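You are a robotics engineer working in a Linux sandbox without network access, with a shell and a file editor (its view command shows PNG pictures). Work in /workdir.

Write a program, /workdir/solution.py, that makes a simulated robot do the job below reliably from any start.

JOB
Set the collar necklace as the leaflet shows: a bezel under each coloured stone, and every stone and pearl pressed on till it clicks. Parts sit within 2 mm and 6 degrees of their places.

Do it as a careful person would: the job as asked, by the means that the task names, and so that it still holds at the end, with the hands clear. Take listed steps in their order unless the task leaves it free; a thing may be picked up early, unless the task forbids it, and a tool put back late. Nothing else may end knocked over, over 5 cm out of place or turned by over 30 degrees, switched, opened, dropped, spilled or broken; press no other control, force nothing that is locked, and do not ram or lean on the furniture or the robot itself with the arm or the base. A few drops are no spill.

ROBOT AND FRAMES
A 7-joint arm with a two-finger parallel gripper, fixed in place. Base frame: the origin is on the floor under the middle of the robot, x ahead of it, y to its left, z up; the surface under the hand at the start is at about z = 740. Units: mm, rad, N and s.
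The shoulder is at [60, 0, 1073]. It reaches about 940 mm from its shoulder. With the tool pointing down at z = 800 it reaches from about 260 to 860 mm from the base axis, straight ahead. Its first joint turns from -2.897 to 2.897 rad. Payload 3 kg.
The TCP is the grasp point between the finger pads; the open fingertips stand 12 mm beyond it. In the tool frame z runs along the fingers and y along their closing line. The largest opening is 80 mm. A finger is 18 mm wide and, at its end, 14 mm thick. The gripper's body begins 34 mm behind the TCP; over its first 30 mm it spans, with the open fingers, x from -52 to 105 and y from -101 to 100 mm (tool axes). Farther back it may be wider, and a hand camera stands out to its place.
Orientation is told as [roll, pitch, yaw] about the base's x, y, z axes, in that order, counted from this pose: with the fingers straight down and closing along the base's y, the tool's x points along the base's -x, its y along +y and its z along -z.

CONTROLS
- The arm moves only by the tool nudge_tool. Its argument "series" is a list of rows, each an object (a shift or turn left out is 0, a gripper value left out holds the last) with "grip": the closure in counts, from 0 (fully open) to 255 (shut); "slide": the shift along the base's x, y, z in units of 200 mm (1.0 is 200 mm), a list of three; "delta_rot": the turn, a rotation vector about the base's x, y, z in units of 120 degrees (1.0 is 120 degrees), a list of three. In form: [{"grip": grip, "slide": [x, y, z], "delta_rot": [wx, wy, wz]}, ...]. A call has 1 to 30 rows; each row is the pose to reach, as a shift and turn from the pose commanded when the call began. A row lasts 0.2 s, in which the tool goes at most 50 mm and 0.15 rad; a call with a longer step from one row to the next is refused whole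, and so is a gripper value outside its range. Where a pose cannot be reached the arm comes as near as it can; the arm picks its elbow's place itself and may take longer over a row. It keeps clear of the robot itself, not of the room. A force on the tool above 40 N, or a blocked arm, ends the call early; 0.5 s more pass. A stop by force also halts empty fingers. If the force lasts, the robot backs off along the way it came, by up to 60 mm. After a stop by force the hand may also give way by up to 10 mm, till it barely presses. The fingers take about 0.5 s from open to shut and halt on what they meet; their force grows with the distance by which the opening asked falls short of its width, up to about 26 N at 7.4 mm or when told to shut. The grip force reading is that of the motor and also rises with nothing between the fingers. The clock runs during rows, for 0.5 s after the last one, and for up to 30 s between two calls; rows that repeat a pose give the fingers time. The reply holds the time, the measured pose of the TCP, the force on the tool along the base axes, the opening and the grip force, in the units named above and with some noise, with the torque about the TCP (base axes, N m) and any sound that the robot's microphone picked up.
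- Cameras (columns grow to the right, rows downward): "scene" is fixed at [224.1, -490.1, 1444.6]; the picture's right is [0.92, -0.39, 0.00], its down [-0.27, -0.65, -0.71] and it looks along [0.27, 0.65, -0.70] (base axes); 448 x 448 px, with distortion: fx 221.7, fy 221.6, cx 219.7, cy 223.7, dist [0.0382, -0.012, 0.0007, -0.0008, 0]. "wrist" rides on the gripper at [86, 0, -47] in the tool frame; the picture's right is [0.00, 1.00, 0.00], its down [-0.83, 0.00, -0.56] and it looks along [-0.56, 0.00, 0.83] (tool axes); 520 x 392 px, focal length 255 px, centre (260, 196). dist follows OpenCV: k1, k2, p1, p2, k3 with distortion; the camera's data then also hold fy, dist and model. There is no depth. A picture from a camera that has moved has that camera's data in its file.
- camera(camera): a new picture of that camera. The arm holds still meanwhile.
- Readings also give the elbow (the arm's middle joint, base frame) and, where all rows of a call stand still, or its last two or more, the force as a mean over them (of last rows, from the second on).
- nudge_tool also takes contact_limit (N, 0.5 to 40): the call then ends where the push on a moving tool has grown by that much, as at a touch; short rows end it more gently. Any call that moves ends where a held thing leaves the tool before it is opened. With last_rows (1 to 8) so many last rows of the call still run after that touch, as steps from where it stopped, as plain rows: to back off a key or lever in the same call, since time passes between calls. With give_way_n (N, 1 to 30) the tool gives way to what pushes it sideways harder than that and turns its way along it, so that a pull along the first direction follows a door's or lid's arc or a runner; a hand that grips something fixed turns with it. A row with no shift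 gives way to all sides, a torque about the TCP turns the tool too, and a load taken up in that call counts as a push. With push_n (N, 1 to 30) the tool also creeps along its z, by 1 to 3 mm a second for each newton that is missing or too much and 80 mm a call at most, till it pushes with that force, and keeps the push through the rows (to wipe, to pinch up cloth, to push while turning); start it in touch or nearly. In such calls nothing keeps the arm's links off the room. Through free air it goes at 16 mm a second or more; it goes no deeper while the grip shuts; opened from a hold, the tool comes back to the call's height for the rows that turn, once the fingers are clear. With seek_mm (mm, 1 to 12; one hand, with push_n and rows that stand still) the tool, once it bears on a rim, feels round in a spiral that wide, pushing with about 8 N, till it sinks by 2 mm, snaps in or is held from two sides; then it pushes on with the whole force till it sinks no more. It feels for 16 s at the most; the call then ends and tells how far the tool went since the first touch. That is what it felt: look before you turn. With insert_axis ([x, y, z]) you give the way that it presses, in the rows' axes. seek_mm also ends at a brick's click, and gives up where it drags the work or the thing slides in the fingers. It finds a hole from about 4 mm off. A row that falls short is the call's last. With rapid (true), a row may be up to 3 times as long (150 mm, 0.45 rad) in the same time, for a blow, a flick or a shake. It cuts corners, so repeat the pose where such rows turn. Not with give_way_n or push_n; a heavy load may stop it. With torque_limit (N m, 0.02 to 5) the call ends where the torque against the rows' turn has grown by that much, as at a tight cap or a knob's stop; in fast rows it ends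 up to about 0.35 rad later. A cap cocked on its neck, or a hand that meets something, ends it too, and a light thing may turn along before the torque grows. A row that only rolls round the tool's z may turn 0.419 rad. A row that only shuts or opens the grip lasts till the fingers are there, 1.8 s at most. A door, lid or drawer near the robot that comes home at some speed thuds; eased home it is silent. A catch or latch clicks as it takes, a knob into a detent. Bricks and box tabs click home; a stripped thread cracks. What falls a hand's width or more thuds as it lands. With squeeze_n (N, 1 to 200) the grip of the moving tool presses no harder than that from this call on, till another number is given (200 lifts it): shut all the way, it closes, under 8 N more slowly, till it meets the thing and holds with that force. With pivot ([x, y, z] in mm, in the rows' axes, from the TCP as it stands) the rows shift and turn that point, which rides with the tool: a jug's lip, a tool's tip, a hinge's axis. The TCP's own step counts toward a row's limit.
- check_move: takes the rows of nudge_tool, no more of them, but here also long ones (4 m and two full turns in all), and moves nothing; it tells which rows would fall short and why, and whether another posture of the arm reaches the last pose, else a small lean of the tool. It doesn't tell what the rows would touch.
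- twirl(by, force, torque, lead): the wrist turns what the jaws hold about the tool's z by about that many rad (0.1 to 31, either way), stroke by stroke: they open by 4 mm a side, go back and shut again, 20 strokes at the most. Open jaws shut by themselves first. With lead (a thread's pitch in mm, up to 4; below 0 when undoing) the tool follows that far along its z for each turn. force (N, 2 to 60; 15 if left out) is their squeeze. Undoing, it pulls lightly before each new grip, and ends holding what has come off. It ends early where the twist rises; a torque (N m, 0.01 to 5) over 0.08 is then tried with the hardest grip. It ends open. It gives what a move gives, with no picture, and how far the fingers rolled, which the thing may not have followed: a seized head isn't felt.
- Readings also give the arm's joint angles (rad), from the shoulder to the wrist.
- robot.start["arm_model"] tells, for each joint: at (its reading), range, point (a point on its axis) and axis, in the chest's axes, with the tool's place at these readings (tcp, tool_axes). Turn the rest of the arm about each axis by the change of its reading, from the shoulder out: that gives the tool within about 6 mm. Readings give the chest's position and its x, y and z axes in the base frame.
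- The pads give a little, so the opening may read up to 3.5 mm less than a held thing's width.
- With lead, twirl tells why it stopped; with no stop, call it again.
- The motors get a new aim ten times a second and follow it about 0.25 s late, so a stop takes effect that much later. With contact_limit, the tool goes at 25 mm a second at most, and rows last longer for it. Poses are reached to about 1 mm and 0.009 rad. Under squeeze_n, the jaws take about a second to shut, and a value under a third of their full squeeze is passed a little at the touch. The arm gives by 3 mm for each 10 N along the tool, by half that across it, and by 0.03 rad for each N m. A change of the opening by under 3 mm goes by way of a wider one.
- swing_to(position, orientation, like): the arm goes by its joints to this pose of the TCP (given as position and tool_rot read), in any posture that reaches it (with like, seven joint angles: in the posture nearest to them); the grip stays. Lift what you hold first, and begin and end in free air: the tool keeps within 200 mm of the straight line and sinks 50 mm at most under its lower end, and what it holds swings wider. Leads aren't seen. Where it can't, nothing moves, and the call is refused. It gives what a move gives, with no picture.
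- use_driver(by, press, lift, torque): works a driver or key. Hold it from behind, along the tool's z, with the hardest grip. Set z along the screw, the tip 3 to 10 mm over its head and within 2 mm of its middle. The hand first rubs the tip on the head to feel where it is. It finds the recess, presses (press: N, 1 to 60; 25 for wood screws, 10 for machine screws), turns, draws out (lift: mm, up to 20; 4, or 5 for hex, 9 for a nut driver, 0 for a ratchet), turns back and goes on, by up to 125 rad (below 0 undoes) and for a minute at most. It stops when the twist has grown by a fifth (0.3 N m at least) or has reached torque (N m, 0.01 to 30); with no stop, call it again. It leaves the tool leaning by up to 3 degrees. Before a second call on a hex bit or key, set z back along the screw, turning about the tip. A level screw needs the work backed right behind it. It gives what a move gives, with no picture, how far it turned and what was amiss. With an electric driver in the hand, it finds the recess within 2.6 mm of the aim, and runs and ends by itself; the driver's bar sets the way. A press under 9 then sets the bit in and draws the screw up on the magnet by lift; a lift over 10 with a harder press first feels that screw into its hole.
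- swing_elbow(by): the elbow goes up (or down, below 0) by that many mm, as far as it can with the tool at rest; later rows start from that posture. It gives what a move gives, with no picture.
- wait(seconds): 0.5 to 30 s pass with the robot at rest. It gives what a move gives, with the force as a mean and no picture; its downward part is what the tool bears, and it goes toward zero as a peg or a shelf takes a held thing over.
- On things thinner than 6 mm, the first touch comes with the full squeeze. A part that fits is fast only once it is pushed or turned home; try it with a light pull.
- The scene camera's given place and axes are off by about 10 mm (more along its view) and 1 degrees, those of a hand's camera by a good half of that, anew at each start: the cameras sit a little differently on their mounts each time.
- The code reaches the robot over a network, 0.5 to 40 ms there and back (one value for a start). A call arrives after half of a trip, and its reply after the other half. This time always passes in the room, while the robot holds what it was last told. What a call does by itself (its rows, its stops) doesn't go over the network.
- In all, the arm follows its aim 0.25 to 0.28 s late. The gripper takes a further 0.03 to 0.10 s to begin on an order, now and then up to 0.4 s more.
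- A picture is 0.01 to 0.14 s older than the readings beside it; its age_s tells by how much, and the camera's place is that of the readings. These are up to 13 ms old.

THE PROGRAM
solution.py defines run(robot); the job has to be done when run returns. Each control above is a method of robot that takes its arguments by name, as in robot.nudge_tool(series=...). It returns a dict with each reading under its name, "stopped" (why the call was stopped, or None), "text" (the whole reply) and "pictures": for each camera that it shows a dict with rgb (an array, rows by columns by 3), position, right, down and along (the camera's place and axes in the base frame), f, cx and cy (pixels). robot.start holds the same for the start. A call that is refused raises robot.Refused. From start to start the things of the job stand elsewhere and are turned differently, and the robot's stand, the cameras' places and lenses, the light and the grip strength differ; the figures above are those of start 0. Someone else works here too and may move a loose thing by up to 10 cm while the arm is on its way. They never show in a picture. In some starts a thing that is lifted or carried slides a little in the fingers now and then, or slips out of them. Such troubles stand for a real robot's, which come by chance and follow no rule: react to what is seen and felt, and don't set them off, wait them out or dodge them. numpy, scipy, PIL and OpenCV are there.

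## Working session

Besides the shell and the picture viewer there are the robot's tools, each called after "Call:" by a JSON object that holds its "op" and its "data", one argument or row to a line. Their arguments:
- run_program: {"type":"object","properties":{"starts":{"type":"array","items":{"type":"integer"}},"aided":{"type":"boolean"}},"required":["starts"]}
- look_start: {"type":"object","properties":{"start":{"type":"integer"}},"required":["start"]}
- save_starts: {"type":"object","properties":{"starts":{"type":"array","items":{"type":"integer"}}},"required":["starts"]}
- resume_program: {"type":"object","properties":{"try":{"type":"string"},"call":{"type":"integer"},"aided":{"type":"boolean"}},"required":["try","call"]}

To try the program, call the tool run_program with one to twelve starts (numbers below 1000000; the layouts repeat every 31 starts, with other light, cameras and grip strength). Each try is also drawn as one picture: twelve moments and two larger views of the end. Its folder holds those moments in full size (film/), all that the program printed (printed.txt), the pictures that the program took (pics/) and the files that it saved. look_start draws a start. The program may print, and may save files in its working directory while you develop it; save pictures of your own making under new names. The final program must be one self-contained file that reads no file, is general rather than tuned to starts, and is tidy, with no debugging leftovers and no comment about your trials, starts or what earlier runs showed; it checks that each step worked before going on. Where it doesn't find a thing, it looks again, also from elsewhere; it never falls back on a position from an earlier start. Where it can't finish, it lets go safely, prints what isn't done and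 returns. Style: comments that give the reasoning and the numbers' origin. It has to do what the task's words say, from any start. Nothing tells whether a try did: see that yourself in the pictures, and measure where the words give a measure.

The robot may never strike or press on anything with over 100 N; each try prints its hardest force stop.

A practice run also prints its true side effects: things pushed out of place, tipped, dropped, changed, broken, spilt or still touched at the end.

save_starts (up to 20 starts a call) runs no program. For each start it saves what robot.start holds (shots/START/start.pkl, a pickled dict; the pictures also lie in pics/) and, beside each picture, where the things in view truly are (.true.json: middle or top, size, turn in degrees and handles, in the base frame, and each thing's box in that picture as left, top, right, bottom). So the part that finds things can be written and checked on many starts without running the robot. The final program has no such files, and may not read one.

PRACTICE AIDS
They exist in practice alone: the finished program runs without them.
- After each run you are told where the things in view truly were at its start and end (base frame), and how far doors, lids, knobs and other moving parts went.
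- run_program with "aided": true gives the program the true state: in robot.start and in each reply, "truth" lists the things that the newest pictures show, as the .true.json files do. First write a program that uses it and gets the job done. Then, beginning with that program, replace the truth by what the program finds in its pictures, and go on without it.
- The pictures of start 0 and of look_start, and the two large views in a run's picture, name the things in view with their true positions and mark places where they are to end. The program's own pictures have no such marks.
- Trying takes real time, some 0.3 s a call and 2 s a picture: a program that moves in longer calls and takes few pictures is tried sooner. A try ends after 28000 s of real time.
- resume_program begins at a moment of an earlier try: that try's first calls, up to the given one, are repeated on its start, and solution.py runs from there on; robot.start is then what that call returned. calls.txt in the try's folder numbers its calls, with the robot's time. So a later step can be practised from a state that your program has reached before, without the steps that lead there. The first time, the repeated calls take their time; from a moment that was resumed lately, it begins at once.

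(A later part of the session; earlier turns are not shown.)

Call:
{"op": "run_program", "data": {
  "starts": [93,95,96,97,98,99,100,101,102,104,106,107],
  "aided": true
}}

```text
start 93: the program ran to its end; ended at 494 s after 384 calls; force stops 0; side effects: none; picture: runs/019_start93/film.png
truly, at the start (base frame, mm): bezel middle [637.0, 100.0, 744.0], turned 79.0 degrees; bezel middle [571.0, 175.0, 750.0], turned 33.0 degrees; bezel middle [176.0, 783.0, 744.0], turned 81.0 degrees; large bezel middle [474.0, 173.0, 750.0], turned 26.0 degrees; bezel middle [642.0, 290.0, 748.0], turned 47.0 degrees; bezel middle [127.0, 471.0, 744.0], turned 114.0 degrees; bezel middle [543.0, 113.0, 750.0], turned 51.0 degrees; snap stone middle [179.0, 500.0, 755.0], turned -109.0 degrees; snap stone middle [6.0, 662.0, 749.0], turned -98.0 degrees; snap stone middle [302.0, 619.0, 755.0], turned -64.0 degrees; large snap stone middle [385.0, 177.0, 749.0], turned 15.0 degrees; snap stone middle [690.0, 142.0, 749.0], turned 110.0 degrees; snap stone middle [107.0, 753.0, 749.0], turned -36.0 degrees; snap stone middle [330.0, 256.0, 749.0], turned -107.0 degrees; snap pearl middle [487.0, 279.0, 748.0], turned -26.0 degrees; snap pearl middle [186.0, 545.0, 753.0], turned 121.0 degrees
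truly, at the end (base frame, mm): bezel middle [363.0, 324.0, 770.0], turned 79.0 degrees; bezel middle [294.0, 423.0, 770.0], turned 34.0 degrees; bezel middle [301.0, 465.0, 770.0], turned 151.0 degrees; large bezel middle [328.0, 347.0, 770.0], turned 87.0 degrees; bezel middle [304.0, 382.0, 770.0], turned -41.0 degrees; bezel middle [404.0, 316.0, 770.0], turned 115.0 degrees; bezel middle [445.0, 322.0, 770.0], turned 2.0 degrees; snap stone middle [445.0, 322.0, 778.0], turned -108.0 degrees; snap stone middle [404.0, 315.0, 778.0], turned -98.0 degrees; snap stone middle [363.0, 324.0, 778.0], turned -103.0 degrees; large snap stone middle [328.0, 348.0, 779.0], turned 14.0 degrees; snap stone middle [305.0, 382.0, 778.0], turned 141.0 degrees; snap stone middle [295.0, 423.0, 778.0], turned -24.0 degrees; snap stone middle [301.0, 464.0, 778.0], turned -106.0 degrees; snap pearl middle [370.0, 357.0, 776.0], turned -27.0 degrees; snap pearl middle [420.0, 348.0, 776.0], turned 171.0 degrees
18 of 18 parts are set.
wall 792 sim 493.6

start 95: the program ran to its end; ended at 615 s after 428 calls; force stops 0; side effects: none; picture: runs/019_start95/film.png
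truly, at the start (base frame, mm): bezel middle [436.0, 229.0, 744.0], turned -134.0 degrees; bezel middle [496.0, 153.0, 744.0], turned 48.0 degrees; bezel middle [277.0, 800.0, 744.0], turned 60.0 degrees; large bezel middle [586.0, 155.0, 750.0], turned -23.0 degrees; bezel middle [604.0, 85.0, 747.0], turned 22.0 degrees; bezel middle [145.0, 523.0, 744.0], turned 19.0 degrees; bezel middle [843.0, 244.0, 744.0], turned -23.0 degrees; snap stone middle [221.0, 630.0, 755.0], turned -79.0 degrees; snap stone middle [337.0, 585.0, 752.0], turned 95.0 degrees; snap stone middle [317.0, 758.0, 749.0], turned -108.0 degrees; large snap stone middle [795.0, 131.0, 749.0], turned 159.0 degrees; snap stone middle [684.0, 173.0, 755.0], turned 25.0 degrees; snap stone middle [261.0, 697.0, 755.0], turned -176.0 degrees; snap stone middle [634.0, 422.0, 749.0], turned -21.0 degrees; snap pearl middle [114.0, 612.0, 753.0], turned -151.0 degrees; snap pearl middle [46.0, 669.0, 747.0], turned -46.0 degrees
truly, at the end (base frame, mm): bezel middle [340.0, 418.0, 770.0], turned 145.0 degrees; bezel middle [331.0, 459.0, 770.0], turned 46.0 degrees; bezel middle [480.0, 358.0, 770.0], turned 10.0 degrees; large bezel middle [363.0, 383.0, 770.0], turned -114.0 degrees; bezel middle [336.0, 500.0, 770.0], turned 43.0 degrees; bezel middle [439.0, 352.0, 770.0], turned 19.0 degrees; bezel middle [398.0, 360.0, 770.0], turned 57.0 degrees; snap stone middle [336.0, 500.0, 778.0], turned -79.0 degrees; snap stone middle [330.0, 458.0, 778.0], turned 168.0 degrees; snap stone middle [398.0, 360.0, 778.0], turned -148.0 degrees; large snap stone middle [363.0, 383.0, 779.0], turned 158.0 degrees; snap stone middle [340.0, 418.0, 778.0], turned 55.0 degrees; snap stone middle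 [439.0, 351.0, 778.0], turned -175.0 degrees; snap stone middle [480.0, 357.0, 778.0], turned -22.0 degrees; snap pearl middle [405.0, 392.0, 776.0], turned -56.0 degrees; snap pearl middle [363.0, 475.0, 776.0], turned 160.0 degrees
gold bezel for stud 1: it is no longer there
18 of 18 parts are set.
wall 908 sim 615.1

start 96: the program ran to its end; ended at 573 s after 435 calls; force stops 0; side effects: none; picture: runs/019_start96/film.png
truly, at the start (base frame, mm): bezel middle [579.0, -302.0, 744.0], turned 75.0 degrees; bezel middle [722.0, -184.0, 750.0], turned -102.0 degrees; bezel middle [619.0, 348.0, 750.0], turned -145.0 degrees; large bezel middle [595.0, -368.0, 744.0], turned -79.0 degrees; bezel middle [757.0, -127.0, 750.0], turned -154.0 degrees; bezel middle [685.0, 457.0, 747.0], turned 88.0 degrees; bezel middle [806.0, -236.0, 749.0], turned -136.0 degrees; snap stone middle [674.0, 364.0, 755.0], turned -160.0 degrees; snap stone middle [593.0, 227.0, 751.0], turned 0.0 degrees; snap stone middle [863.0, 292.0, 749.0], turned 126.0 degrees; large snap stone middle [550.0, -203.0, 749.0], turned 142.0 degrees; snap stone middle [681.0, -111.0, 755.0], turned 61.0 degrees; snap stone middle [712.0, 344.0, 755.0], turned -113.0 degrees; snap stone middle [635.0, -307.0, 755.0], turned 134.0 degrees; snap pearl middle [785.0, 374.0, 753.0], turned 64.0 degrees; snap pearl middle [800.0, 242.0, 753.0], turned -99.0 degrees
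truly, at the end (base frame, mm): bezel middle [636.0, 105.0, 770.0], turned -6.0 degrees; bezel middle [659.0, -11.0, 770.0], turned -103.0 degrees; bezel middle [693.0, -37.0, 770.0], turned 166.0 degrees; large bezel middle [629.0, 64.0, 770.0], turned -78.0 degrees; bezel middle [635.0, 23.0, 770.0], turned 108.0 degrees; bezel middle [658.0, 141.0, 770.0], turned 90.0 degrees; bezel middle [691.0, 166.0, 770.0], turned -91.0 degrees; snap stone middle [692.0, -37.0, 778.0], turned -159.0 degrees; snap stone middle [659.0, -12.0, 778.0], turned -10.0 degrees; snap stone middle [636.0, 23.0, 778.0], turned 57.0 degrees; large snap stone middle [628.0, 64.0, 779.0], turned 143.0 degrees; snap stone middle [635.0, 105.0, 778.0], turned 101.0 degrees; snap stone middle [657.0, 141.0, 778.0], turned -101.0 degrees; snap stone middle [691.0, 166.0, 778.0], turned 133.0 degrees; snap pearl middle [692.0, 129.0, 776.0], turned 156.0 degrees; snap pearl middle [663.0, 88.0, 776.0], turned 64.0 degrees
18 of 18 parts are set.
wall 835 sim 573.3

start 97: the program ran to its end; ended at 491 s after 370 calls; force stops 0; side effects: none; picture: runs/019_start97/film.png
truly, at the start (base frame, mm): bezel middle [631.0, -298.0, 744.0], turned 106.0 degrees; bezel middle [650.0, -56.0, 749.0], turned -85.0 degrees; bezel middle [714.0, 397.0, 744.0], turned 151.0 degrees; large bezel middle [450.0, -319.0, 744.0], turned 105.0 degrees; bezel middle [682.0, -244.0, 744.0], turned 22.0 degrees; bezel middle [601.0, 485.0, 750.0], turned 11.0 degrees; bezel middle [487.0, -87.0, 750.0], turned -15.0 degrees; snap stone middle [438.0, 298.0, 752.0], turned -40.0 degrees; snap stone middle [456.0, 556.0, 749.0], turned 143.0 degrees; snap stone middle [719.0,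 464.0, 749.0], turned 131.0 degrees; large snap stone middle [694.0, -101.0, 749.0], turned 3.0 degrees; snap stone middle [558.0, -312.0, 749.0], turned -120.0 degrees; snap stone middle [497.0, 321.0, 755.0], turned -101.0 degrees; snap stone middle [699.0, -312.0, 749.0], turned -10.0 degrees; snap pearl middle [610.0, -184.0, 753.0], turned 115.0 degrees; snap pearl middle [434.0, 519.0, 747.0], turned 168.0 degrees
truly, at the end (base frame, mm): bezel middle [486.0, 73.0, 770.0], turned 96.0 degrees; bezel middle [508.0, 191.0, 770.0], turned -109.0 degrees; bezel middle [541.0, 216.0, 770.0], turned 171.0 degrees; large bezel middle [478.0, 113.0, 770.0], turned 66.0 degrees; bezel middle [486.0, 155.0, 770.0], turned -57.0 degrees; bezel middle [509.0, 38.0, 770.0], turned -19.0 degrees; bezel middle [543.0, 13.0, 770.0], turned -93.0 degrees; snap stone middle [542.0, 13.0, 778.0], turned -34.0 degrees; snap stone middle [507.0, 191.0, 778.0], turned 153.0 degrees; snap stone middle [486.0, 73.0, 778.0], turned 92.0 degrees; large snap stone middle [478.0, 114.0, 779.0], turned 3.0 degrees; snap stone middle [485.0, 155.0, 778.0], turned -117.0 degrees; snap stone middle [509.0, 38.0, 778.0], turned -114.0 degrees; snap stone middle [541.0, 215.0, 778.0], turned -9.0 degrees; snap pearl middle [514.0, 91.0, 776.0], turned 112.0 degrees; snap pearl middle [513.0, 138.0, 776.0], turned 167.0 degrees
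18 of 18 parts are set.
wall 736 sim 490.6

start 98: the program ran to its end; ended at 768 s after 534 calls; force stops 0; side effects: none; picture: runs/019_start98/film.png
truly, at the start (base frame, mm): bezel middle [636.0, 214.0, 750.0], turned 72.0 degrees; bezel middle [797.0, 278.0, 748.0], turned -56.0 degrees; bezel middle [96.0, 710.0, 744.0], turned -142.0 degrees; large bezel middle [719.0, 173.0, 750.0], turned -168.0 degrees; bezel middle [746.0, 81.0, 744.0], turned -52.0 degrees; bezel middle [168.0, 578.0, 744.0], turned 111.0 degrees; bezel middle [805.0, 346.0, 744.0], turned -113.0 degrees; snap stone middle [404.0, 736.0, 749.0], turned 51.0 degrees; snap stone middle [232.0, 803.0, 749.0], turned -94.0 degrees; snap stone middle [413.0, 669.0, 749.0], turned 166.0 degrees; large snap stone middle [525.0, 227.0, 751.0], turned -70.0 degrees; snap stone middle [682.0, 235.0, 755.0], turned -136.0 degrees; snap stone middle [381.0, 639.0, 755.0], turned -1.0 degrees; snap stone middle [882.0, 253.0, 749.0], turned -121.0 degrees; snap pearl middle [331.0, 636.0, 753.0], turned 100.0 degrees; snap pearl middle [433.0, 585.0, 747.0], turned 15.0 degrees
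truly, at the end (base frame, mm): bezel middle [551.0, 358.0, 770.0], turned 3.0 degrees; bezel middle [400.0, 458.0, 770.0], turned -56.0 degrees; bezel middle [407.0, 500.0, 770.0], turned -62.0 degrees; large bezel middle [435.0, 383.0, 770.0], turned 152.0 degrees; bezel middle [410.0, 418.0, 770.0], turned -132.0 degrees; bezel middle [510.0, 351.0, 770.0], turned 112.0 degrees; bezel middle [469.0, 360.0, 770.0], turned -13.0 degrees; snap stone middle [551.0, 357.0, 778.0], turned 52.0 degrees; snap stone middle [401.0, 458.0, 778.0], turned -84.0 degrees; snap stone middle [410.0, 418.0, 778.0], turned 134.0 degrees; large snap stone middle [434.0, 383.0, 779.0], turned -66.0 degrees; snap stone middle [469.0, 360.0, 778.0], turned -165.0 degrees; snap stone middle [510.0, 351.0, 778.0], turned -8.0 degrees; snap stone middle [407.0, 500.0, 778.0], turned 168.0 degrees; snap pearl middle [476.0, 392.0, 776.0], turned 129.0 degrees; snap pearl middle [526.0, 384.0, 776.0], turned 150.0 degrees
purple stone for stud 6: the part slipped out of the fingers
18 of 18 parts are set.
wall 1091 sim 767.8

start 99: the program ran to its end; ended at 543 s after 418 calls; force stops 0; side effects: none; picture: runs/019_start99/film.png
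truly, at the start (base frame, mm): bezel middle [405.0, 319.0, 748.0], turned 168.0 degrees; bezel middle [471.0, 215.0, 744.0], turned 113.0 degrees; bezel middle [92.0, 829.0, 744.0], turned 124.0 degrees; large bezel middle [600.0, 357.0, 750.0], turned 151.0 degrees; bezel middle [557.0, 293.0, 750.0], turned 31.0 degrees; bezel middle [129.0, 661.0, 750.0], turned -166.0 degrees; bezel middle [497.0, 363.0, 750.0], turned 108.0 degrees; snap stone middle [294.0, 787.0, 749.0], turned -155.0 degrees; snap stone middle [157.0, 776.0, 755.0], turned -83.0 degrees; snap stone middle [267.0, 678.0, 755.0], turned 116.0 degrees; large snap stone middle [630.0, 249.0, 753.0], turned -21.0 degrees; snap stone middle [552.0, 453.0, 755.0], turned 169.0 degrees; snap stone middle [220.0, 847.0, 749.0], turned 52.0 degrees; snap stone middle [523.0, 326.0, 755.0], turned 106.0 degrees; snap pearl middle [6.0, 698.0, 753.0], turned -28.0 degrees; snap pearl middle [174.0, 478.0, 747.0], turned 76.0 degrees
truly, at the end (base frame, mm): bezel middle [410.0, 428.0, 770.0], turned 111.0 degrees; bezel middle [260.0, 529.0, 770.0], turned 114.0 degrees; bezel middle [266.0, 571.0, 770.0], turned 173.0 degrees; large bezel middle [292.0, 454.0, 770.0], turned -119.0 degrees; bezel middle [270.0, 488.0, 770.0], turned -19.0 degrees; bezel middle [368.0, 422.0, 770.0], turned -169.0 degrees; bezel middle [328.0, 431.0, 770.0], turned 159.0 degrees; snap stone middle [410.0, 428.0, 778.0], turned -155.0 degrees; snap stone middle [368.0, 422.0, 778.0], turned -93.0 degrees; snap stone middle [328.0, 430.0, 778.0], turned 77.0 degrees; large snap stone middle [293.0, 454.0, 779.0], turned -23.0 degrees; snap stone middle [269.0, 488.0, 778.0], turned -151.0 degrees; snap stone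 middle [260.0, 529.0, 778.0], turned 46.0 degrees; snap stone middle [266.0, 570.0, 778.0], turned 106.0 degrees; snap pearl middle [301.0, 495.0, 776.0], turned 3.0 degrees; snap pearl middle [292.0, 545.0, 776.0], turned -76.0 degrees
18 of 18 parts are set.
wall 786 sim 542.9

start 100: the program ran to its end; ended at 573 s after 430 calls; force stops 0; side effects: none; picture: runs/019_start100/film.png
truly, at the start (base frame, mm): bezel middle [441.0, 98.0, 744.0], turned -77.0 degrees; bezel middle [655.0, 211.0, 750.0], turned -66.0 degrees; bezel middle [124.0, 562.0, 750.0], turned -134.0 degrees; large bezel middle [594.0, 73.0, 747.0], turned -35.0 degrees; bezel middle [321.0, 188.0, 744.0], turned 120.0 degrees; bezel middle [114.0, 445.0, 748.0], turned -55.0 degrees; bezel middle [528.0, 267.0, 750.0], turned -105.0 degrees; snap stone middle [170.0, 752.0, 749.0], turned 126.0 degrees; snap stone middle [-4.0, 526.0, 749.0], turned -57.0 degrees; snap stone middle [-17.0, 604.0, 749.0], turned -10.0 degrees; large snap stone middle [600.0, 174.0, 755.0], turned 120.0 degrees; snap stone middle [586.0, 333.0, 749.0], turned -1.0 degrees; snap stone middle [10.0, 642.0, 749.0], turned -107.0 degrees; snap stone middle [424.0, 213.0, 755.0], turned 133.0 degrees; snap pearl middle [692.0, 167.0, 747.0], turned 46.0 degrees; snap pearl middle [179.0, 663.0, 753.0], turned 166.0 degrees
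truly, at the end (base frame, mm): bezel middle [269.0, 347.0, 770.0], turned -157.0 degrees; bezel middle [260.0, 388.0, 770.0], turned -66.0 degrees; bezel middle [266.0, 428.0, 770.0], turned -82.0 degrees; large bezel middle [294.0, 313.0, 770.0], turned -34.0 degrees; bezel middle [410.0, 286.0, 770.0], turned 104.0 degrees; bezel middle [368.0, 281.0, 770.0], turned -54.0 degrees; bezel middle [327.0, 289.0, 770.0], turned -24.0 degrees; snap stone middle [266.0, 429.0, 778.0], turned 137.0 degrees; snap stone middle [368.0, 280.0, 778.0], turned -68.0 degrees; snap stone middle [269.0, 347.0, 778.0], turned 20.0 degrees; large snap stone middle [293.0, 312.0, 779.0], turned 120.0 degrees; snap stone middle [328.0, 289.0, 778.0], turned 9.0 degrees; snap stone middle [260.0, 387.0, 778.0], turned -97.0 degrees; snap stone middle [410.0, 287.0, 778.0], turned 133.0 degrees; snap pearl middle [292.0, 404.0, 776.0], turned 65.0 degrees; snap pearl middle [301.0, 354.0, 776.0], turned 166.0 degrees
18 of 18 parts are set.
wall 813 sim 572.9

start 101: the program ran to its end; ended at 1048 s after 854 calls; force stops 1, the hardest at 40 N; side effects: collar stone is still touched; picture: runs/019_start101/film.png
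truly, at the start (base frame, mm): bezel middle [638.0, -59.0, 750.0], turned -55.0 degrees; bezel middle [721.0, -64.0, 750.0], turned 113.0 degrees; bezel middle [711.0, 378.0, 748.0], turned 162.0 degrees; large bezel middle [709.0, -267.0, 747.0], turned 77.0 degrees; bezel middle [682.0, -320.0, 744.0], turned 173.0 degrees; bezel middle [775.0, 422.0, 744.0], turned -46.0 degrees; bezel middle [532.0, -204.0, 750.0], turned 163.0 degrees; snap stone middle [467.0, 391.0, 749.0], turned -81.0 degrees; snap stone middle [687.0, 492.0, 755.0], turned -21.0 degrees; snap stone middle [547.0, 449.0, 755.0], turned -113.0 degrees; large snap stone middle [558.0, -319.0, 749.0], turned 63.0 degrees; snap stone middle [649.0, -128.0, 755.0], turned 93.0 degrees; snap stone middle [727.0, 540.0, 749.0], turned -164.0 degrees; snap stone middle [481.0, -125.0, 749.0], turned -96.0 degrees; snap pearl middle [478.0, -75.0, 747.0], turned 36.0 degrees; snap pearl middle [567.0, 332.0, 753.0], turned -32.0 degrees
truly, at the end (base frame, mm): bezel middle [593.0, 217.0, 770.0], turned -140.0 degrees; bezel middle [559.0, 193.0, 770.0], turned -45.0 degrees; snap stone middle [467.0, 391.0, 749.0], turned -81.0 degrees; snap stone middle [687.0, 492.0, 755.0], turned -21.0 degrees; snap stone middle [535.0, 75.0, 778.0], turned -154.0 degrees; large snap stone middle [528.0, 116.0, 779.0], turned 64.0 degrees; snap stone middle [536.0, 157.0, 778.0], turned 132.0 degrees; snap stone middle [727.0, 540.0, 749.0], turned -164.0 degrees; snap stone middle [481.0, -125.0, 749.0], turned -96.0 degrees; snap pearl middle [567.0, 332.0, 753.0], turned -32.0 degrees; snap pearl middle [485.0, 545.0, 747.0], turned 98.0 degrees; snap pearl middle [610.0, 450.0, 753.0], turned 170.0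 degrees; collar necklace middle [603.0, 115.0, 769.0], turned -91.0 degrees; setting block middle [605.0, 115.0, 756.0], turned -90.0 degrees; bead board middle [600.0, 390.0, 743.0], turned -90.0 degrees; leaflet middle [889.0, 19.0, 873.0], turned -79.0 degrees
moved
pearl for stud 9: row 1 steps farther than a row can; nothing moved
pearl for stud 9: row 1 steps farther than a row can; nothing moved
pearl for stud 9: row 1 steps farther than a row can; nothing moved
pearl for stud 9: row 1 steps farther than a row can; nothing moved
pearl for stud 9: row 1 steps farther than a row can; nothing moved
pearl for stud 9: row 1 steps farther than a row can; nothing moved
pearl for stud 9: row 1 steps farther than a row can; nothing moved
pearl for stud 9: row 1 steps farther than a row can; nothing moved
pearl for stud 9: row 1 steps farther than a row can; nothing moved
pearl for stud 9: row 1 steps farther than a row can; nothing moved
pearl for stud 9: row 1 steps farther than a row can; nothing moved
pearl for stud 9: row 1 steps farther than a row can; nothing moved
pearl for stud 9: row 1 steps farther than a row can; nothing moved
pearl for stud 9: row 1 steps farther than a row can; nothing moved
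pearl for stud 10: row 1 steps farther than a row can; nothing moved
pearl for stud 10: row 1 steps farther than a row can; nothing moved
pearl for stud 10: row 1 steps farther than a row can; nothing moved
pearl for stud 10: row 1 steps farther than a row can; nothing moved
pearl for stud 10: row 1 steps farther than a row can; nothing moved
pearl for stud 10: row 1 steps farther than a row can; nothing moved
pearl for stud 10: row 1 steps farther than a row can; nothing moved
pearl for stud 10: row 1 steps farther than a row can; nothing moved
pearl for stud 10: row 1 steps farther than a row can; nothing moved
pearl for stud 10: row 1 steps farther than a row can; nothing moved
pearl for stud 10: row 1 steps farther than a row can; nothing moved
pearl for stud 10: row 1 steps farther than a row can; nothing moved
pearl for stud 10: row 1 steps farther than a row can; nothing moved
pearl for stud 10: row 1 steps farther than a row can; nothing moved
pearl for stud 10: row 1 steps farther than a row can; nothing moved
pearl for stud 10: row 1 steps farther than a row can; nothing moved
Can't go on: Refused('row 1 steps farther than a row can; nothing moved')
Not done: orange stone on stud 1.
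Not done: orange stone on stud 5.
Not done: purple stone on stud 0.
Not done: purple stone on stud 6.
Not done: pearl on stud 7.
Not done: pearl on stud 8.
Not done: pearl on stud 9.
Not done: pearl on stud 10.
10 of 18 parts are set.
Can't go on: Refused('row 1 steps farther than a row can; nothing moved')
wall 1137 sim 1047.7

start 102: the program ran to its end; ended at 476 s after 379 calls; force stops 0; side effects: none; picture: runs/019_start102/film.png
truly, at the start (base frame, mm): bezel middle [695.0, 203.0, 750.0], turned 54.0 degrees; bezel middle [508.0, 262.0, 750.0], turned -111.0 degrees; bezel middle [196.0, 454.0, 749.0], turned -139.0 degrees; large bezel middle [713.0, 278.0, 744.0], turned -28.0 degrees; bezel middle [546.0, 221.0, 750.0], turned -55.0 degrees; bezel middle [271.0, 724.0, 744.0], turned -94.0 degrees; bezel middle [786.0, 236.0, 744.0], turned 171.0 degrees; snap stone middle [222.0, 694.0, 755.0], turned -56.0 degrees; snap stone middle [174.0, 407.0, 749.0], turned 139.0 degrees; snap stone middle [86.0, 721.0, 749.0], turned -32.0 degrees; large snap stone middle [589.0, 76.0, 755.0], turned -60.0 degrees; snap stone middle [569.0, 286.0, 755.0], turned 34.0 degrees; snap stone middle [108.0, 531.0, 755.0], turned -26.0 degrees; snap stone middle [608.0, 329.0, 752.0], turned -130.0 degrees; snap pearl middle [484.0, 149.0, 753.0], turned -35.0 degrees; snap pearl middle [134.0, 629.0, 753.0], turned 120.0 degrees
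truly, at the end (base frame, mm): bezel middle [305.0, 381.0, 770.0], turned -27.0 degrees; bezel middle [405.0, 316.0, 770.0], turned -109.0 degrees; bezel middle [446.0, 322.0, 770.0], turned 163.0 degrees; large bezel middle [329.0, 347.0, 770.0], turned -27.0 degrees; bezel middle [363.0, 325.0, 770.0], turned 25.0 degrees; bezel middle [296.0, 422.0, 770.0], turned -95.0 degrees; bezel middle [301.0, 464.0, 770.0], turned -169.0 degrees; snap stone middle [445.0, 322.0, 778.0], turned -56.0 degrees; snap stone middle [404.0, 315.0, 778.0], turned 131.0 degrees; snap stone middle [305.0, 382.0, 778.0], turned 0.0 degrees; large snap stone middle [328.0, 347.0, 779.0], turned -61.0 degrees; snap stone middle [363.0, 324.0, 778.0], turned -5.0 degrees; snap stone middle [295.0, 422.0, 778.0], turned -26.0 degrees; snap stone middle [301.0, 464.0, 778.0], turned -132.0 degrees; snap pearl middle [370.0, 356.0, 776.0], turned -33.0 degrees; snap pearl middle [328.0, 439.0, 776.0], turned 69.0 degrees
18 of 18 parts are set.
wall 718 sim 475.7

start 104: the program ran to its end; ended at 447 s after 352 calls; force stops 0; side effects: none; picture: runs/019_start104/film.png
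truly, at the start (base frame, mm): bezel middle [693.0, -6.0, 744.0], turned -67.0 degrees; bezel middle [619.0, -75.0, 750.0], turned -85.0 degrees; bezel middle [476.0, 469.0, 750.0], turned -5.0 degrees; large bezel middle [445.0, -11.0, 749.0], turned -129.0 degrees; bezel middle [606.0, -202.0, 750.0], turned -95.0 degrees; bezel middle [541.0, 496.0, 750.0], turned 71.0 degrees; bezel middle [724.0, -267.0, 744.0], turned -126.0 degrees; snap stone middle [594.0, 543.0, 755.0], turned -41.0 degrees; snap stone middle [431.0, 489.0, 749.0], turned 157.0 degrees; snap stone middle [684.0, 483.0, 749.0], turned -1.0 degrees; large snap stone middle [676.0, -183.0, 749.0], turned 128.0 degrees; snap stone middle [544.0, -259.0, 749.0], turned -24.0 degrees; snap stone middle [511.0, 592.0, 749.0], turned -1.0 degrees; snap stone middle [400.0, -83.0, 749.0], turned -128.0 degrees; snap pearl middle [544.0, -51.0, 753.0], turned -81.0 degrees; snap pearl middle [454.0, 598.0, 747.0], turned 50.0 degrees
truly, at the end (base frame, mm): bezel middle [541.0, 266.0, 770.0], turned -17.0 degrees; bezel middle [509.0, 88.0, 770.0], turned -84.0 degrees; bezel middle [542.0, 64.0, 770.0], turned -75.0 degrees; large bezel middle [478.0, 163.0, 770.0], turned -40.0 degrees; bezel middle [486.0, 122.0, 770.0], turned -14.0 degrees; bezel middle [507.0, 240.0, 770.0], turned 71.0 degrees; bezel middle [485.0, 205.0, 770.0], turned -26.0 degrees; snap stone middle [541.0, 265.0, 778.0], turned -39.0 degrees; snap stone middle [509.0, 88.0, 778.0], turned 147.0 degrees; snap stone middle [486.0, 123.0, 778.0], turned -30.0 degrees; large snap stone middle [478.0, 164.0, 779.0], turned 128.0 degrees; snap stone middle [485.0, 205.0, 778.0], turned 16.0 degrees; snap stone middle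 [507.0, 241.0, 778.0], turned 10.0 degrees; snap stone middle [542.0, 63.0, 778.0], turned -128.0 degrees; snap pearl middle [514.0, 141.0, 776.0], turned -92.0 degrees; snap pearl middle [542.0, 229.0, 776.0], turned -10.0 degrees
18 of 18 parts are set.
The last look doesn't confirm the red stone on stud 3.
wall 680 sim 446.6

start 106: the program ran to its end; ended at 449 s after 347 calls; force stops 1, the hardest at 40 N; side effects: none; picture: runs/019_start106/film.png
truly, at the start (base frame, mm): bezel middle [460.0, -82.0, 750.0], turned 135.0 degrees; bezel middle [692.0, -193.0, 744.0], turned -162.0 degrees; bezel middle [712.0, 395.0, 744.0], turned -173.0 degrees; large bezel middle [578.0, -216.0, 750.0], turned -76.0 degrees; bezel middle [413.0, -273.0, 744.0], turned 55.0 degrees; bezel middle [581.0, 287.0, 750.0], turned -13.0 degrees; bezel middle [629.0, -187.0, 750.0], turned -131.0 degrees; snap stone middle [616.0, 492.0, 755.0], turned 114.0 degrees; snap stone middle [695.0, 482.0, 749.0], turned 168.0 degrees; snap stone middle [535.0, 548.0, 749.0], turned 122.0 degrees; large snap stone middle [691.0, -132.0, 749.0], turned 112.0 degrees; snap stone middle [714.0, -257.0, 749.0], turned -159.0 degrees; snap stone middle [624.0, 381.0, 755.0], turned -17.0 degrees; snap stone middle [529.0, -229.0, 755.0], turned 81.0 degrees; snap pearl middle [684.0, -77.0, 747.0], turned 95.0 degrees; snap pearl middle [621.0, 536.0, 747.0], turned 119.0 degrees
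truly, at the end (base frame, mm): bezel middle [543.0, 13.0, 770.0], turned 86.0 degrees; bezel middle [508.0, 191.0, 770.0], turned -162.0 degrees; bezel middle [541.0, 216.0, 770.0], turned -102.0 degrees; large bezel middle [478.0, 115.0, 770.0], turned -166.0 degrees; bezel middle [486.0, 156.0, 770.0], turned -25.0 degrees; bezel middle [509.0, 38.0, 770.0], turned -113.0 degrees; bezel middle [486.0, 72.0, 770.0], turned -160.0 degrees; snap stone middle [542.0, 13.0, 778.0], turned 113.0 degrees; snap stone middle [508.0, 191.0, 778.0], turned 171.0 degrees; snap stone middle [486.0, 73.0, 778.0], turned 65.0 degrees; large snap stone middle [478.0, 114.0, 779.0], turned 111.0 degrees; snap stone middle [485.0, 155.0, 778.0], turned -141.0 degrees; snap stone middle [508.0, 38.0, 778.0], turned -27.0 degrees; snap stone middle [541.0, 216.0, 778.0], turned 81.0 degrees; snap pearl middle [513.0, 91.0, 776.0], turned 96.0 degrees; snap pearl middle [542.0, 179.0, 776.0], turned 108.0 degrees
18 of 18 parts are set.
wall 659 sim 449.3

start 107: the program ran to its end; ended at 552 s after 429 calls; force stops 0; side effects: none; picture: runs/019_start107/film.png
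truly, at the start (base frame, mm): bezel middle [638.0, 127.0, 748.0], turned 83.0 degrees; bezel middle [678.0, 424.0, 744.0], turned 180.0 degrees; bezel middle [282.0, 792.0, 750.0], turned 33.0 degrees; large bezel middle [653.0, 245.0, 750.0], turned 27.0 degrees; bezel middle [716.0, 326.0, 750.0], turned 162.0 degrees; bezel middle [72.0, 687.0, 744.0], turned 23.0 degrees; bezel middle [569.0, 209.0, 750.0], turned -41.0 degrees; snap stone middle [161.0, 771.0, 749.0], turned 8.0 degrees; snap stone middle [226.0, 481.0, 749.0], turned -101.0 degrees; snap stone middle [547.0, 571.0, 749.0], turned -128.0 degrees; large snap stone middle [783.0, 202.0, 749.0], turned -146.0 degrees; snap stone middle [790.0, 290.0, 751.0], turned -64.0 degrees; snap stone middle [357.0, 698.0, 755.0], turned 54.0 degrees; snap stone middle [449.0, 279.0, 749.0], turned 80.0 degrees; snap pearl middle [733.0, 163.0, 747.0], turned -21.0 degrees; snap pearl middle [173.0, 673.0, 753.0], turned -130.0 degrees
truly, at the end (base frame, mm): bezel middle [372.0, 536.0, 770.0], turned 113.0 degrees; bezel middle [475.0, 387.0, 770.0], turned 180.0 degrees; bezel middle [516.0, 393.0, 770.0], turned -17.0 degrees; large bezel middle [398.0, 419.0, 770.0], turned -13.0 degrees; bezel middle [376.0, 453.0, 770.0], turned 81.0 degrees; bezel middle [366.0, 493.0, 770.0], turned 23.0 degrees; bezel middle [433.0, 396.0, 770.0], turned 39.0 degrees; snap stone middle [372.0, 535.0, 778.0], turned 33.0 degrees; snap stone middle [474.0, 386.0, 778.0], turned -116.0 degrees; snap stone middle [434.0, 395.0, 778.0], turned -170.0 degrees; large snap stone middle [399.0, 418.0, 779.0], turned -145.0 degrees; snap stone middle [375.0, 453.0, 778.0], turned -25.0 degrees; snap stone middle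 [366.0, 494.0, 778.0], turned 62.0 degrees; snap stone middle [516.0, 393.0, 778.0], turned 81.0 degrees; snap pearl middle [398.0, 510.0, 776.0], turned -71.0 degrees; snap pearl middle [407.0, 460.0, 776.0], turned -131.0 degrees
orange stone for stud 1: it is no longer there
18 of 18 parts are set.
wall 822 sim 552.3
```

```bash
cd /workdir; grep -n "!!" runs/019_start101/log.txt | cut -c1-200 | head -40; n=$(grep -n "== orange stone 1" runs/019_start101/log.txt | head -1 | cut -d: -f1); sed -n "$((n-12)),$((n+50))p" runs/019_start101/log.txt | cut -c1-330
```

```text
333:[ 352  482.6] !! orange stone for stud 1: the orange stone is not where it was seen
366:[ 381  528.2] !! orange stone for stud 1: the orange stone is not where it was seen
399:[ 410  581.6] !! orange stone for stud 1: the orange stone is not where it was seen
429:[ 436  632.0] !! orange stone for stud 1: the orange stone is not where it was seen
632:[ 632  895.8] !! orange stone for stud 1: none was found
735:[ 729 1036.1] !! orange stone for stud 1: none was found
739:[ 731 1047.7] !! orange stone for stud 1: stopped in row 7: the force on the tool passed its limit at 40 N (the readings are from after the stop); the commanded pose is now the measured one
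740:[ 731 1047.7] !! orange stone for stud 1: row 1 steps farther than a row can; nothing moved
741:[ 731 1047.7] !! orange stone for stud 1: row 1 steps farther than a row can; nothing moved
742:[ 731 1047.7] !! orange stone for stud 1: row 1 steps farther than a row can; nothing moved
743:[ 731 1047.7] !! orange stone for stud 1: row 1 steps farther than a row can; nothing moved
744:[ 731 1047.7] !! orange stone for stud 1: row 1 steps farther than a row can; nothing moved
745:[ 731 1047.7] !! orange stone for stud 1: row 1 steps farther than a row can; nothing moved
746:[ 731 1047.7] !! orange stone for stud 1: row 1 steps farther than a row can; nothing moved
747:[ 731 1047.7] !! orange stone for stud 1: row 1 steps farther than a row can; nothing moved
748:[ 731 1047.7] !! orange stone for stud 1: row 1 steps farther than a row can; nothing moved
749:[ 731 1047.7] !! orange stone for stud 5: row 1 steps farther than a row can; nothing moved
750:[ 731 1047.7] !! orange stone for stud 5: row 1 steps farther than a row can; nothing moved
751:[ 731 1047.7] !! orange stone for stud 5: row 1 steps farther than a row can; nothing moved
752:[ 731 1047.7] !! orange stone for stud 5: row 1 steps farther than a row can; nothing moved
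753:[ 731 1047.7] !! orange stone for stud 5: row 1 steps farther than a row can; nothing moved
754:[ 731 1047.7] !! orange stone for stud 5: row 1 steps farther than a row can; nothing moved
755:[ 731 1047.7] !! orange stone for stud 5: row 1 steps farther than a row can; nothing moved
756:[ 731 1047.7] !! orange stone for stud 5: row 1 steps farther than a row can; nothing moved
757:[ 731 1047.7] !! orange stone for stud 5: row 1 steps farther than a row can; nothing moved
758:[ 731 1047.7] !! orange stone for stud 5: row 1 steps farther than a row can; nothing moved
759:[ 731 1047.7] !! orange stone for stud 5: row 1 steps farther than a row can; nothing moved
760:[ 731 1047.7] !! orange stone for stud 5: row 1 steps farther than a row can; nothing moved
761:[ 731 1047.7] !! orange stone for stud 5: row 1 steps farther than a row can; nothing moved
762:[ 731 1047.7] !! orange stone for stud 5: row 1 steps farther than a row can; nothing moved
763:[ 731 1047.7] !! orange stone for stud 5: row 1 steps farther than a row can; nothing moved
764:[ 731 1047.7] !! orange stone for stud 5: row 1 steps farther than a row can; nothing moved
765:[ 731 1047.7] !! purple stone for stud 0: row 1 steps farther than a row can; nothing moved
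766:[ 731 1047.7] !! purple stone for stud 0: row 1 steps farther than a row can; nothing moved
767:[ 731 1047.7] !! purple stone for stud 0: row 1 steps farther than a row can; nothing moved
768:[ 731 1047.7] !! purple stone for stud 0: row 1 steps farther than a row can; nothing moved
769:[ 731 1047.7] !! purple stone for stud 0: row 1 steps farther than a row can; nothing moved
770:[ 731 1047.7] !! purple stone for stud 0: row 1 steps farther than a row can; nothing moved
771:[ 731 1047.7] !! purple stone for stud 0: row 1 steps farther than a row can; nothing moved
772:[ 731 1047.7] !! purple stone for stud 0: row 1 steps farther than a row can; nothing moved
[ 328  452.7]    call {'contact_limit': 4} pos [8.7, -244.7, 28.1] F [0.4, 0.5, 0.0] w 27.3 0.1 heard None | None
[ 329  454.4]    call {'contact_limit': 4} pos [7.4, -244.0, 26.8] F [0.2, 1.1, 0.1] w 27.3 0.0 heard None | None
[ 330  455.1]    call {'contact_limit': 4} pos [7.4, -244.2, 25.6] F [-0.2, -0.2, 0.1] w 27.3 0.1 heard None | None
[ 331  457.0]   holds 18.4 off [0.2, -0.0, 10.5] axis [-0.09, 0.02, -1.0] true=True
[ 332  459.8]   over TRUE snap stone d=[-0.3, -0.5, -0.6] tilt=2 z=[797.0, 815.0]
[ 333  459.8]   collar 0.34 [0.4 0.6] 0.0
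[ 334  459.8]    call {'contact_limit': 4} pos [-104.6, 40.4, 56.9] F [0.6, -0.3, 0.2] w 18.4 29.8 heard None | None
[ 335  461.1]    call {'contact_limit': 4} pos [-105.7, 39.8, 57.0] F [0.5, 0.1, 0.3] w 18.4 29.6 heard None | None
[ 336  461.9]    call {'contact_limit': 4} pos [-104.9, 38.9, 58.0] F [-0.2, -0.6, -0.5] w 18.4 30.3 heard None | None
[ 337  462.6]    call {'contact_limit': 4} pos [-105.4, 39.5, 56.6] F [-0.9, 0.0, 0.8] w 18.4 30.4 heard None | None
[ 338  463.3]    call {'contact_limit': 9} pos [-105.8, 40.1, 48.8] F [-0.6, 1.4, 0.8] w 18.4 29.6 heard snap | stopped in row 5: CONTACT
[ 338  465.0]   pressed True off [-0.6, 0.3, 0.0] [-105.2, 40.0, 48.8] yaw 40 lean 5 TRUE snap stone d=[-1.5, -0.2, 0.5] tilt=0 z=[769.0, 787.0]
[ 340  467.4] == orange stone 1
[ 341  470.9]    OFF AIM 80.0 [29.4, 263.6, 107.2] [2.855, -1.616, -1.567, 1.45, -1.724, 1.585, 1.864]
[ 342  472.2]    OFF AIM 77.1 [32.7, 262.9, 98.1] [2.813, -1.595, -1.627, 1.433, -1.548, 1.431, 1.803]
[ 343  473.1]    OFF AIM 79.0 [29.8, 272.0, 102.5] [2.857, -1.618, -1.581, 1.424, -1.656, 1.522, 1.838]
[ 344  474.5]    OFF AIM 76.2 [32.2, 271.9, 93.7] [2.815, -1.6, -1.644, 1.414, -1.484, 1.37, 1.777]
[ 345  475.4]    OFF AIM 106.1 [33.9, 277.6, 97.6] [2.857, -1.646, -1.574, 1.372, -1.569, 1.466, 1.614]
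[ 346  476.1]    OFF AIM 112.7 [33.9, 277.6, 97.5] [2.857, -1.646, -1.574, 1.372, -1.567, 1.466, 1.606]
[ 347  476.9]    OFF AIM 131.5 [33.9, 276.4, 97.3] [2.855, -1.677, -1.541, 1.372, -1.602, 1.494, 1.578]
[ 348  478.4]    OFF AIM 121.2 [52.8, 269.1, 100.7] [2.857, -1.412, -1.838, 1.381, -1.279, 1.19, 2.072]
[ 349  479.1]    OFF AIM 101.7 [52.6, 267.6, 100.6] [2.852, -1.412, -1.838, 1.384, -1.281, 1.19, 2.07]
[ 350  480.2]    OFF AIM 122.8 [51.5, 273.3, 100.0] [2.857, -1.676, -1.546, 1.323, -1.562, 1.44, 1.822]
[ 351  481.9]    OFF AIM 100.6 [-0.8, 264.6, 97.4] [2.859, -1.164, -2.04, 1.583, -1.002, 1.04, 2.079]
[ 352  482.6]    OFF AIM 96.8 [3.1, 257.3, 101.7] [2.857, -1.147, -2.046, 1.585, -1.011, 1.056, 2.07]
[ 352  482.6]   inspect [48.9, 374.9, 14.7] 150 0 cpu 0.1 [('orange stone', 0.77, 1), ('orange stone', 0.75, 4)]
[ 352  482.6] !! orange stone for stud 1: the orange stone is not where it was seen
[ 353  483.3]    OFF AIM 94.0 [3.2, 257.2, 100.8] [2.859, -1.147, -2.047, 1.585, -1.012, 1.054, 2.072]
[ 354  485.9]    OFF AIM 91.6 [-136.2, 315.1, 112.4] [2.859, -1.011, -1.944, 1.993, -1.421, 1.018, 1.6]
[ 355  487.2]    OFF AIM 88.5 [-130.5, 318.2, 129.6] [2.857, -0.967, -1.925, 2.039, -1.593, 1.035, 1.733]
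[ 356  488.6]    OFF AIM 85.5 [-127.8, 320.9, 145.2] [2.859, -0.932, -1.906, 2.084, -1.768, 1.082, 1.866]
[ 357  489.9]    OFF AIM 84.0 [-140.4, 323.0, 110.0] [2.857, -1.058, -1.909, 2.044, -1.684, 1.086, 1.768]
[ 358  491.0]    OFF AIM 88.6 [-134.9, 345.0, 109.7] [2.857, -1.696, -1.562, 1.963, -2.087, 1.712, 1.803]
[ 359  491.8]    OFF AIM 117.7 [-135.4, 345.2, 109.6] [2.855, -1.696, -1.564, 1.967, -2.089, 1.71, 1.801]
[ 360  493.9]    OFF AIM 113.3 [-142.9, 256.3, 108.3] [2.443, -1.438, -1.74, 2.264, -1.932, 1.11, 1.051]
[ 361  495.4]    OFF AIM 108.6 [-187.8, 291.1, 148.6] [2.567, -1.424, -1.609, 2.232, -1.702, 1.318, 1.346]
[ 362  497.1]    OFF AIM 107.2 [-127.2, 232.2, 110.7] [2.36, -1.421, -1.765, 2.255, -1.824, 0.979, 0.675]
[ 363  498.9]    OFF AIM 105.9 [-140.3, 292.2, 126.1] [2.597, -1.358, -1.724, 2.241, -2.098, 1.255, 1.47]
[ 364  500.2]    OFF AIM 103.5 [-135.8, 325.7, 124.3] [2.782, -1.361, -1.717, 2.101, -2.042, 1.435, 1.712]
[ 365  501.2]    OFF AIM 112.8 [-126.5, 344.2, 125.6] [2.857, -1.721, -1.552, 2.021, -2.264, 1.784, 1.684]
[ 365  501.2]   inspect [48.9, 374.9, 0.0] 250 0 cpu 0.1 [('pearl', 0.93, 0), ('orange stone', 0.77, 1), ('orange stone', 0.75, 4)]
[ 365  501.2] == orange stone 1
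[ 366  504.8]    OFF AIM 121.2 [-74.3, 336.0, 109.2] [2.855, -1.62, -1.599, 1.559, -1.375, 1.443, -0.681]
[ 367  505.6]    OFF AIM 138.5 [-73.2, 335.1, 109.2] [2.855, -1.618, -1.599, 1.559, -1.375, 1.443, -0.679]
[ 368  506.7]    OFF AIM 136.1 [-84.3, 336.2, 108.3] [2.845, -1.6, -1.618, 1.593, -1.36, 1.422, -0.667]
[ 369  508.0]    OFF AIM 133.9 [-58.8, 338.8, 91.9] [2.859, -1.491, -1.745, 1.613, -1.421, 1.243, -0.66]
[ 370  509.3]    OFF AIM 132.7 [-43.7, 337.5, 87.0] [2.855, -1.723, -1.56, 1.56, -1.646, 1.428, -0.684]
[ 371  510.4]    OFF AIM 127.1 [-64.6, 340.5, 90.5] [2.834, -1.663, -1.607, 1.63, -1.597, 1.382, -0.634]
[ 372  515.0]    OFF AIM 128.4 [-87.9, 341.1, 103.9] [2.662, -1.724, -1.674, 2.025, -2.292, 1.248, 2.072]
[ 373  515.7]    OFF AIM 180.6 [-86.3, 341.5, 104.4] [2.665, -1.723, -1.672, 2.018, -2.288, 1.246, 2.066]
[ 374  516.7]    OFF AIM 153.1 [-95.0, 341.4, 105.2] [2.66, -1.714, -1.676, 2.044, -2.292, 1.255, 2.075]
[ 375  517.5]    OFF AIM 197.4 [-104.3, 340.7, 105.8] [2.653, -1.721, -1.674, 2.068, -2.288, 1.272, 2.073]
[ 376  518.3]    OFF AIM 198.6 [-103.1, 339.7, 106.0] [2.649, -1.721, -1.672, 2.068, -2.288, 1.272, 2.07]
[ 377  521.5]    OFF AIM 159.3 [-162.4, 341.6, 91.8] [2.859, -1.684, -1.58, 1.705, -1.388, 1.578, 0.234]
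[ 378  522.2]    OFF AIM 202.7 [-164.4, 339.5, 91.1] [2.855, -1.723, -1.552, 1.717, -1.438, 1.618, 0.209]
[ 379  525.7]    OFF AIM 237.2 [-153.1, 339.8, 127.5] [2.496, -1.724, -1.74, 2.135, -1.918, 0.824, 2.073]
[ 380  526.4]    OFF AIM 242.3 [-152.5, 339.0, 127.3] [2.496, -1.723, -1.74, 2.135, -1.913, 0.822, 2.066]
[ 381  528.2]    OFF AIM 239.4 [-146.8, 338.4, 81.0] [2.585, -1.614, -1.848, 1.976, -1.295, 0.73, 1.199]
[ 381  528.2]   inspect [88.6, 421.3, 9.1] 150 0 cpu 0.4 [('orange stone', 0.77, 1), ('orange stone', 0.75, 4)]
[ 381  528.2] !! orange stone for stud 1: the orange stone is not where it was seen
[ 382  528.9]    OFF AIM 237.1 [-146.6, 336.5, 64.2] [2.606, -1.574, -1.904, 1.969, -1.251, 0.661, 1.168]
[ 383  530.5]    OFF AIM 235.1 [-222.0, 264.5, 96.4] [2.363, -1.382, -1.934, 2.346, -1.272, 0.545, 1.255]
[ 384  531.8]    OFF AIM 231.5 [-217.9, 266.3, 114.5] [2.334, -1.379, -1.951, 2.377, -1.412, 0.405, 1.262]
```

```bash
cd /workdir; grep -n -B8 -A4 "passed its limit" runs/019_start106/log.txt | cut -c1-300; tail -8 runs/019_start104/log.txt | cut -c1-200
```

```text
192-[ 213  274.3]    call {'contact_limit': 4} pos [34.7, 264.6, 47.1] F [-0.7, 0.4, 0.2] w 27.4 0.1 heard None | None
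193-[ 214  275.0]    call {'contact_limit': 4} pos [35.7, 264.2, 45.9] F [0.2, 0.5, -0.9] w 27.4 0.0 heard None | None
194-[ 215  275.8]    call {'contact_limit': 4} pos [36.6, 264.7, 24.8] F [0.0, -0.7, 0.0] w 27.4 0.1 heard None | None
195-[ 216  277.5]    call {'contact_limit': 4} pos [34.8, 264.7, 25.9] F [0.2, 0.4, -0.2] w 27.4 0.1 heard None | None
196-[ 217  279.3]   holds 18.4 off [-0.7, 0.0, 10.8] axis [-0.0, -0.02, -1.0] true=True
197-[ 218  282.1]   over TRUE snap stone d=[-0.8, 0.3, -0.4] tilt=0 z=[795.0, 812.0]
198-[ 219  282.1]   collar 0.43 [-0.2 -0.8] 0.0
199-[ 220  282.1]    call {'contact_limit': 4} pos [-82.6, -76.0, 56.5] F [0.4, 0.2, -0.4] w 18.4 43.5 heard None | None
200:[ 221  283.5]    call {'contact_limit': 9} pos [-83.2, -77.0, 48.6] F [-1.0, -0.8, 0.0] w 18.4 44.2 heard snap | stopped in row 5: the force on the tool passed its limit at 40 N (the readings are from after the stop); the commanded pose is now the measured one
201-[ 221  285.1]   pressed True off [-0.7, -1.0, 0.1] [-83.2, -77.0, 48.6] yaw -10 lean 0 TRUE snap stone d=[-1.6, -1.0, 0.5] tilt=0 z=[769.0, 787.0]
202-[ 223  287.2] == orange stone 5
203-[ 225  290.9]   inspect [106.3, 365.9, 8.5] 150 1 cpu 0.3 [('orange stone', 0.59, 2)]
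204-[ 225  290.9]   grasp  ('[105.6, 364.6, 19.6] yaw -0 lean 5', 8.0)
[ 343  432.6]    call {'contact_limit': 9} pos [-47.7, 64.5, 44.3] F [-3.3, 2.1, 0.7] w 13.6 45.4 heard snap | stopped in row 5: CONTACT
[ 343  434.3]   pressed True off [-1.0, 0.7, 0.5] [-46.7, 63.8, 44.3] yaw -44 lean -0 TRUE snap pearl d=[-1.0, 1.0, 1.0] tilt=1 z=[769.0, 783.0]
[ 345  436.4] !! 18 of 18 parts are set.
[ 347  440.5]   collar 0.5 [1. 1.] 1.0
[ 347  440.5]   collar 0.51 [3. 6.] 0.0
[ 351  444.9]   collar 0.45 [-0.8  0.2] 0.0
[ 351  444.9]   collar 0.46 [0.4 0.4] 0.25
[ 352  446.6] !! The last look doesn't confirm the red stone on stud 3.
```

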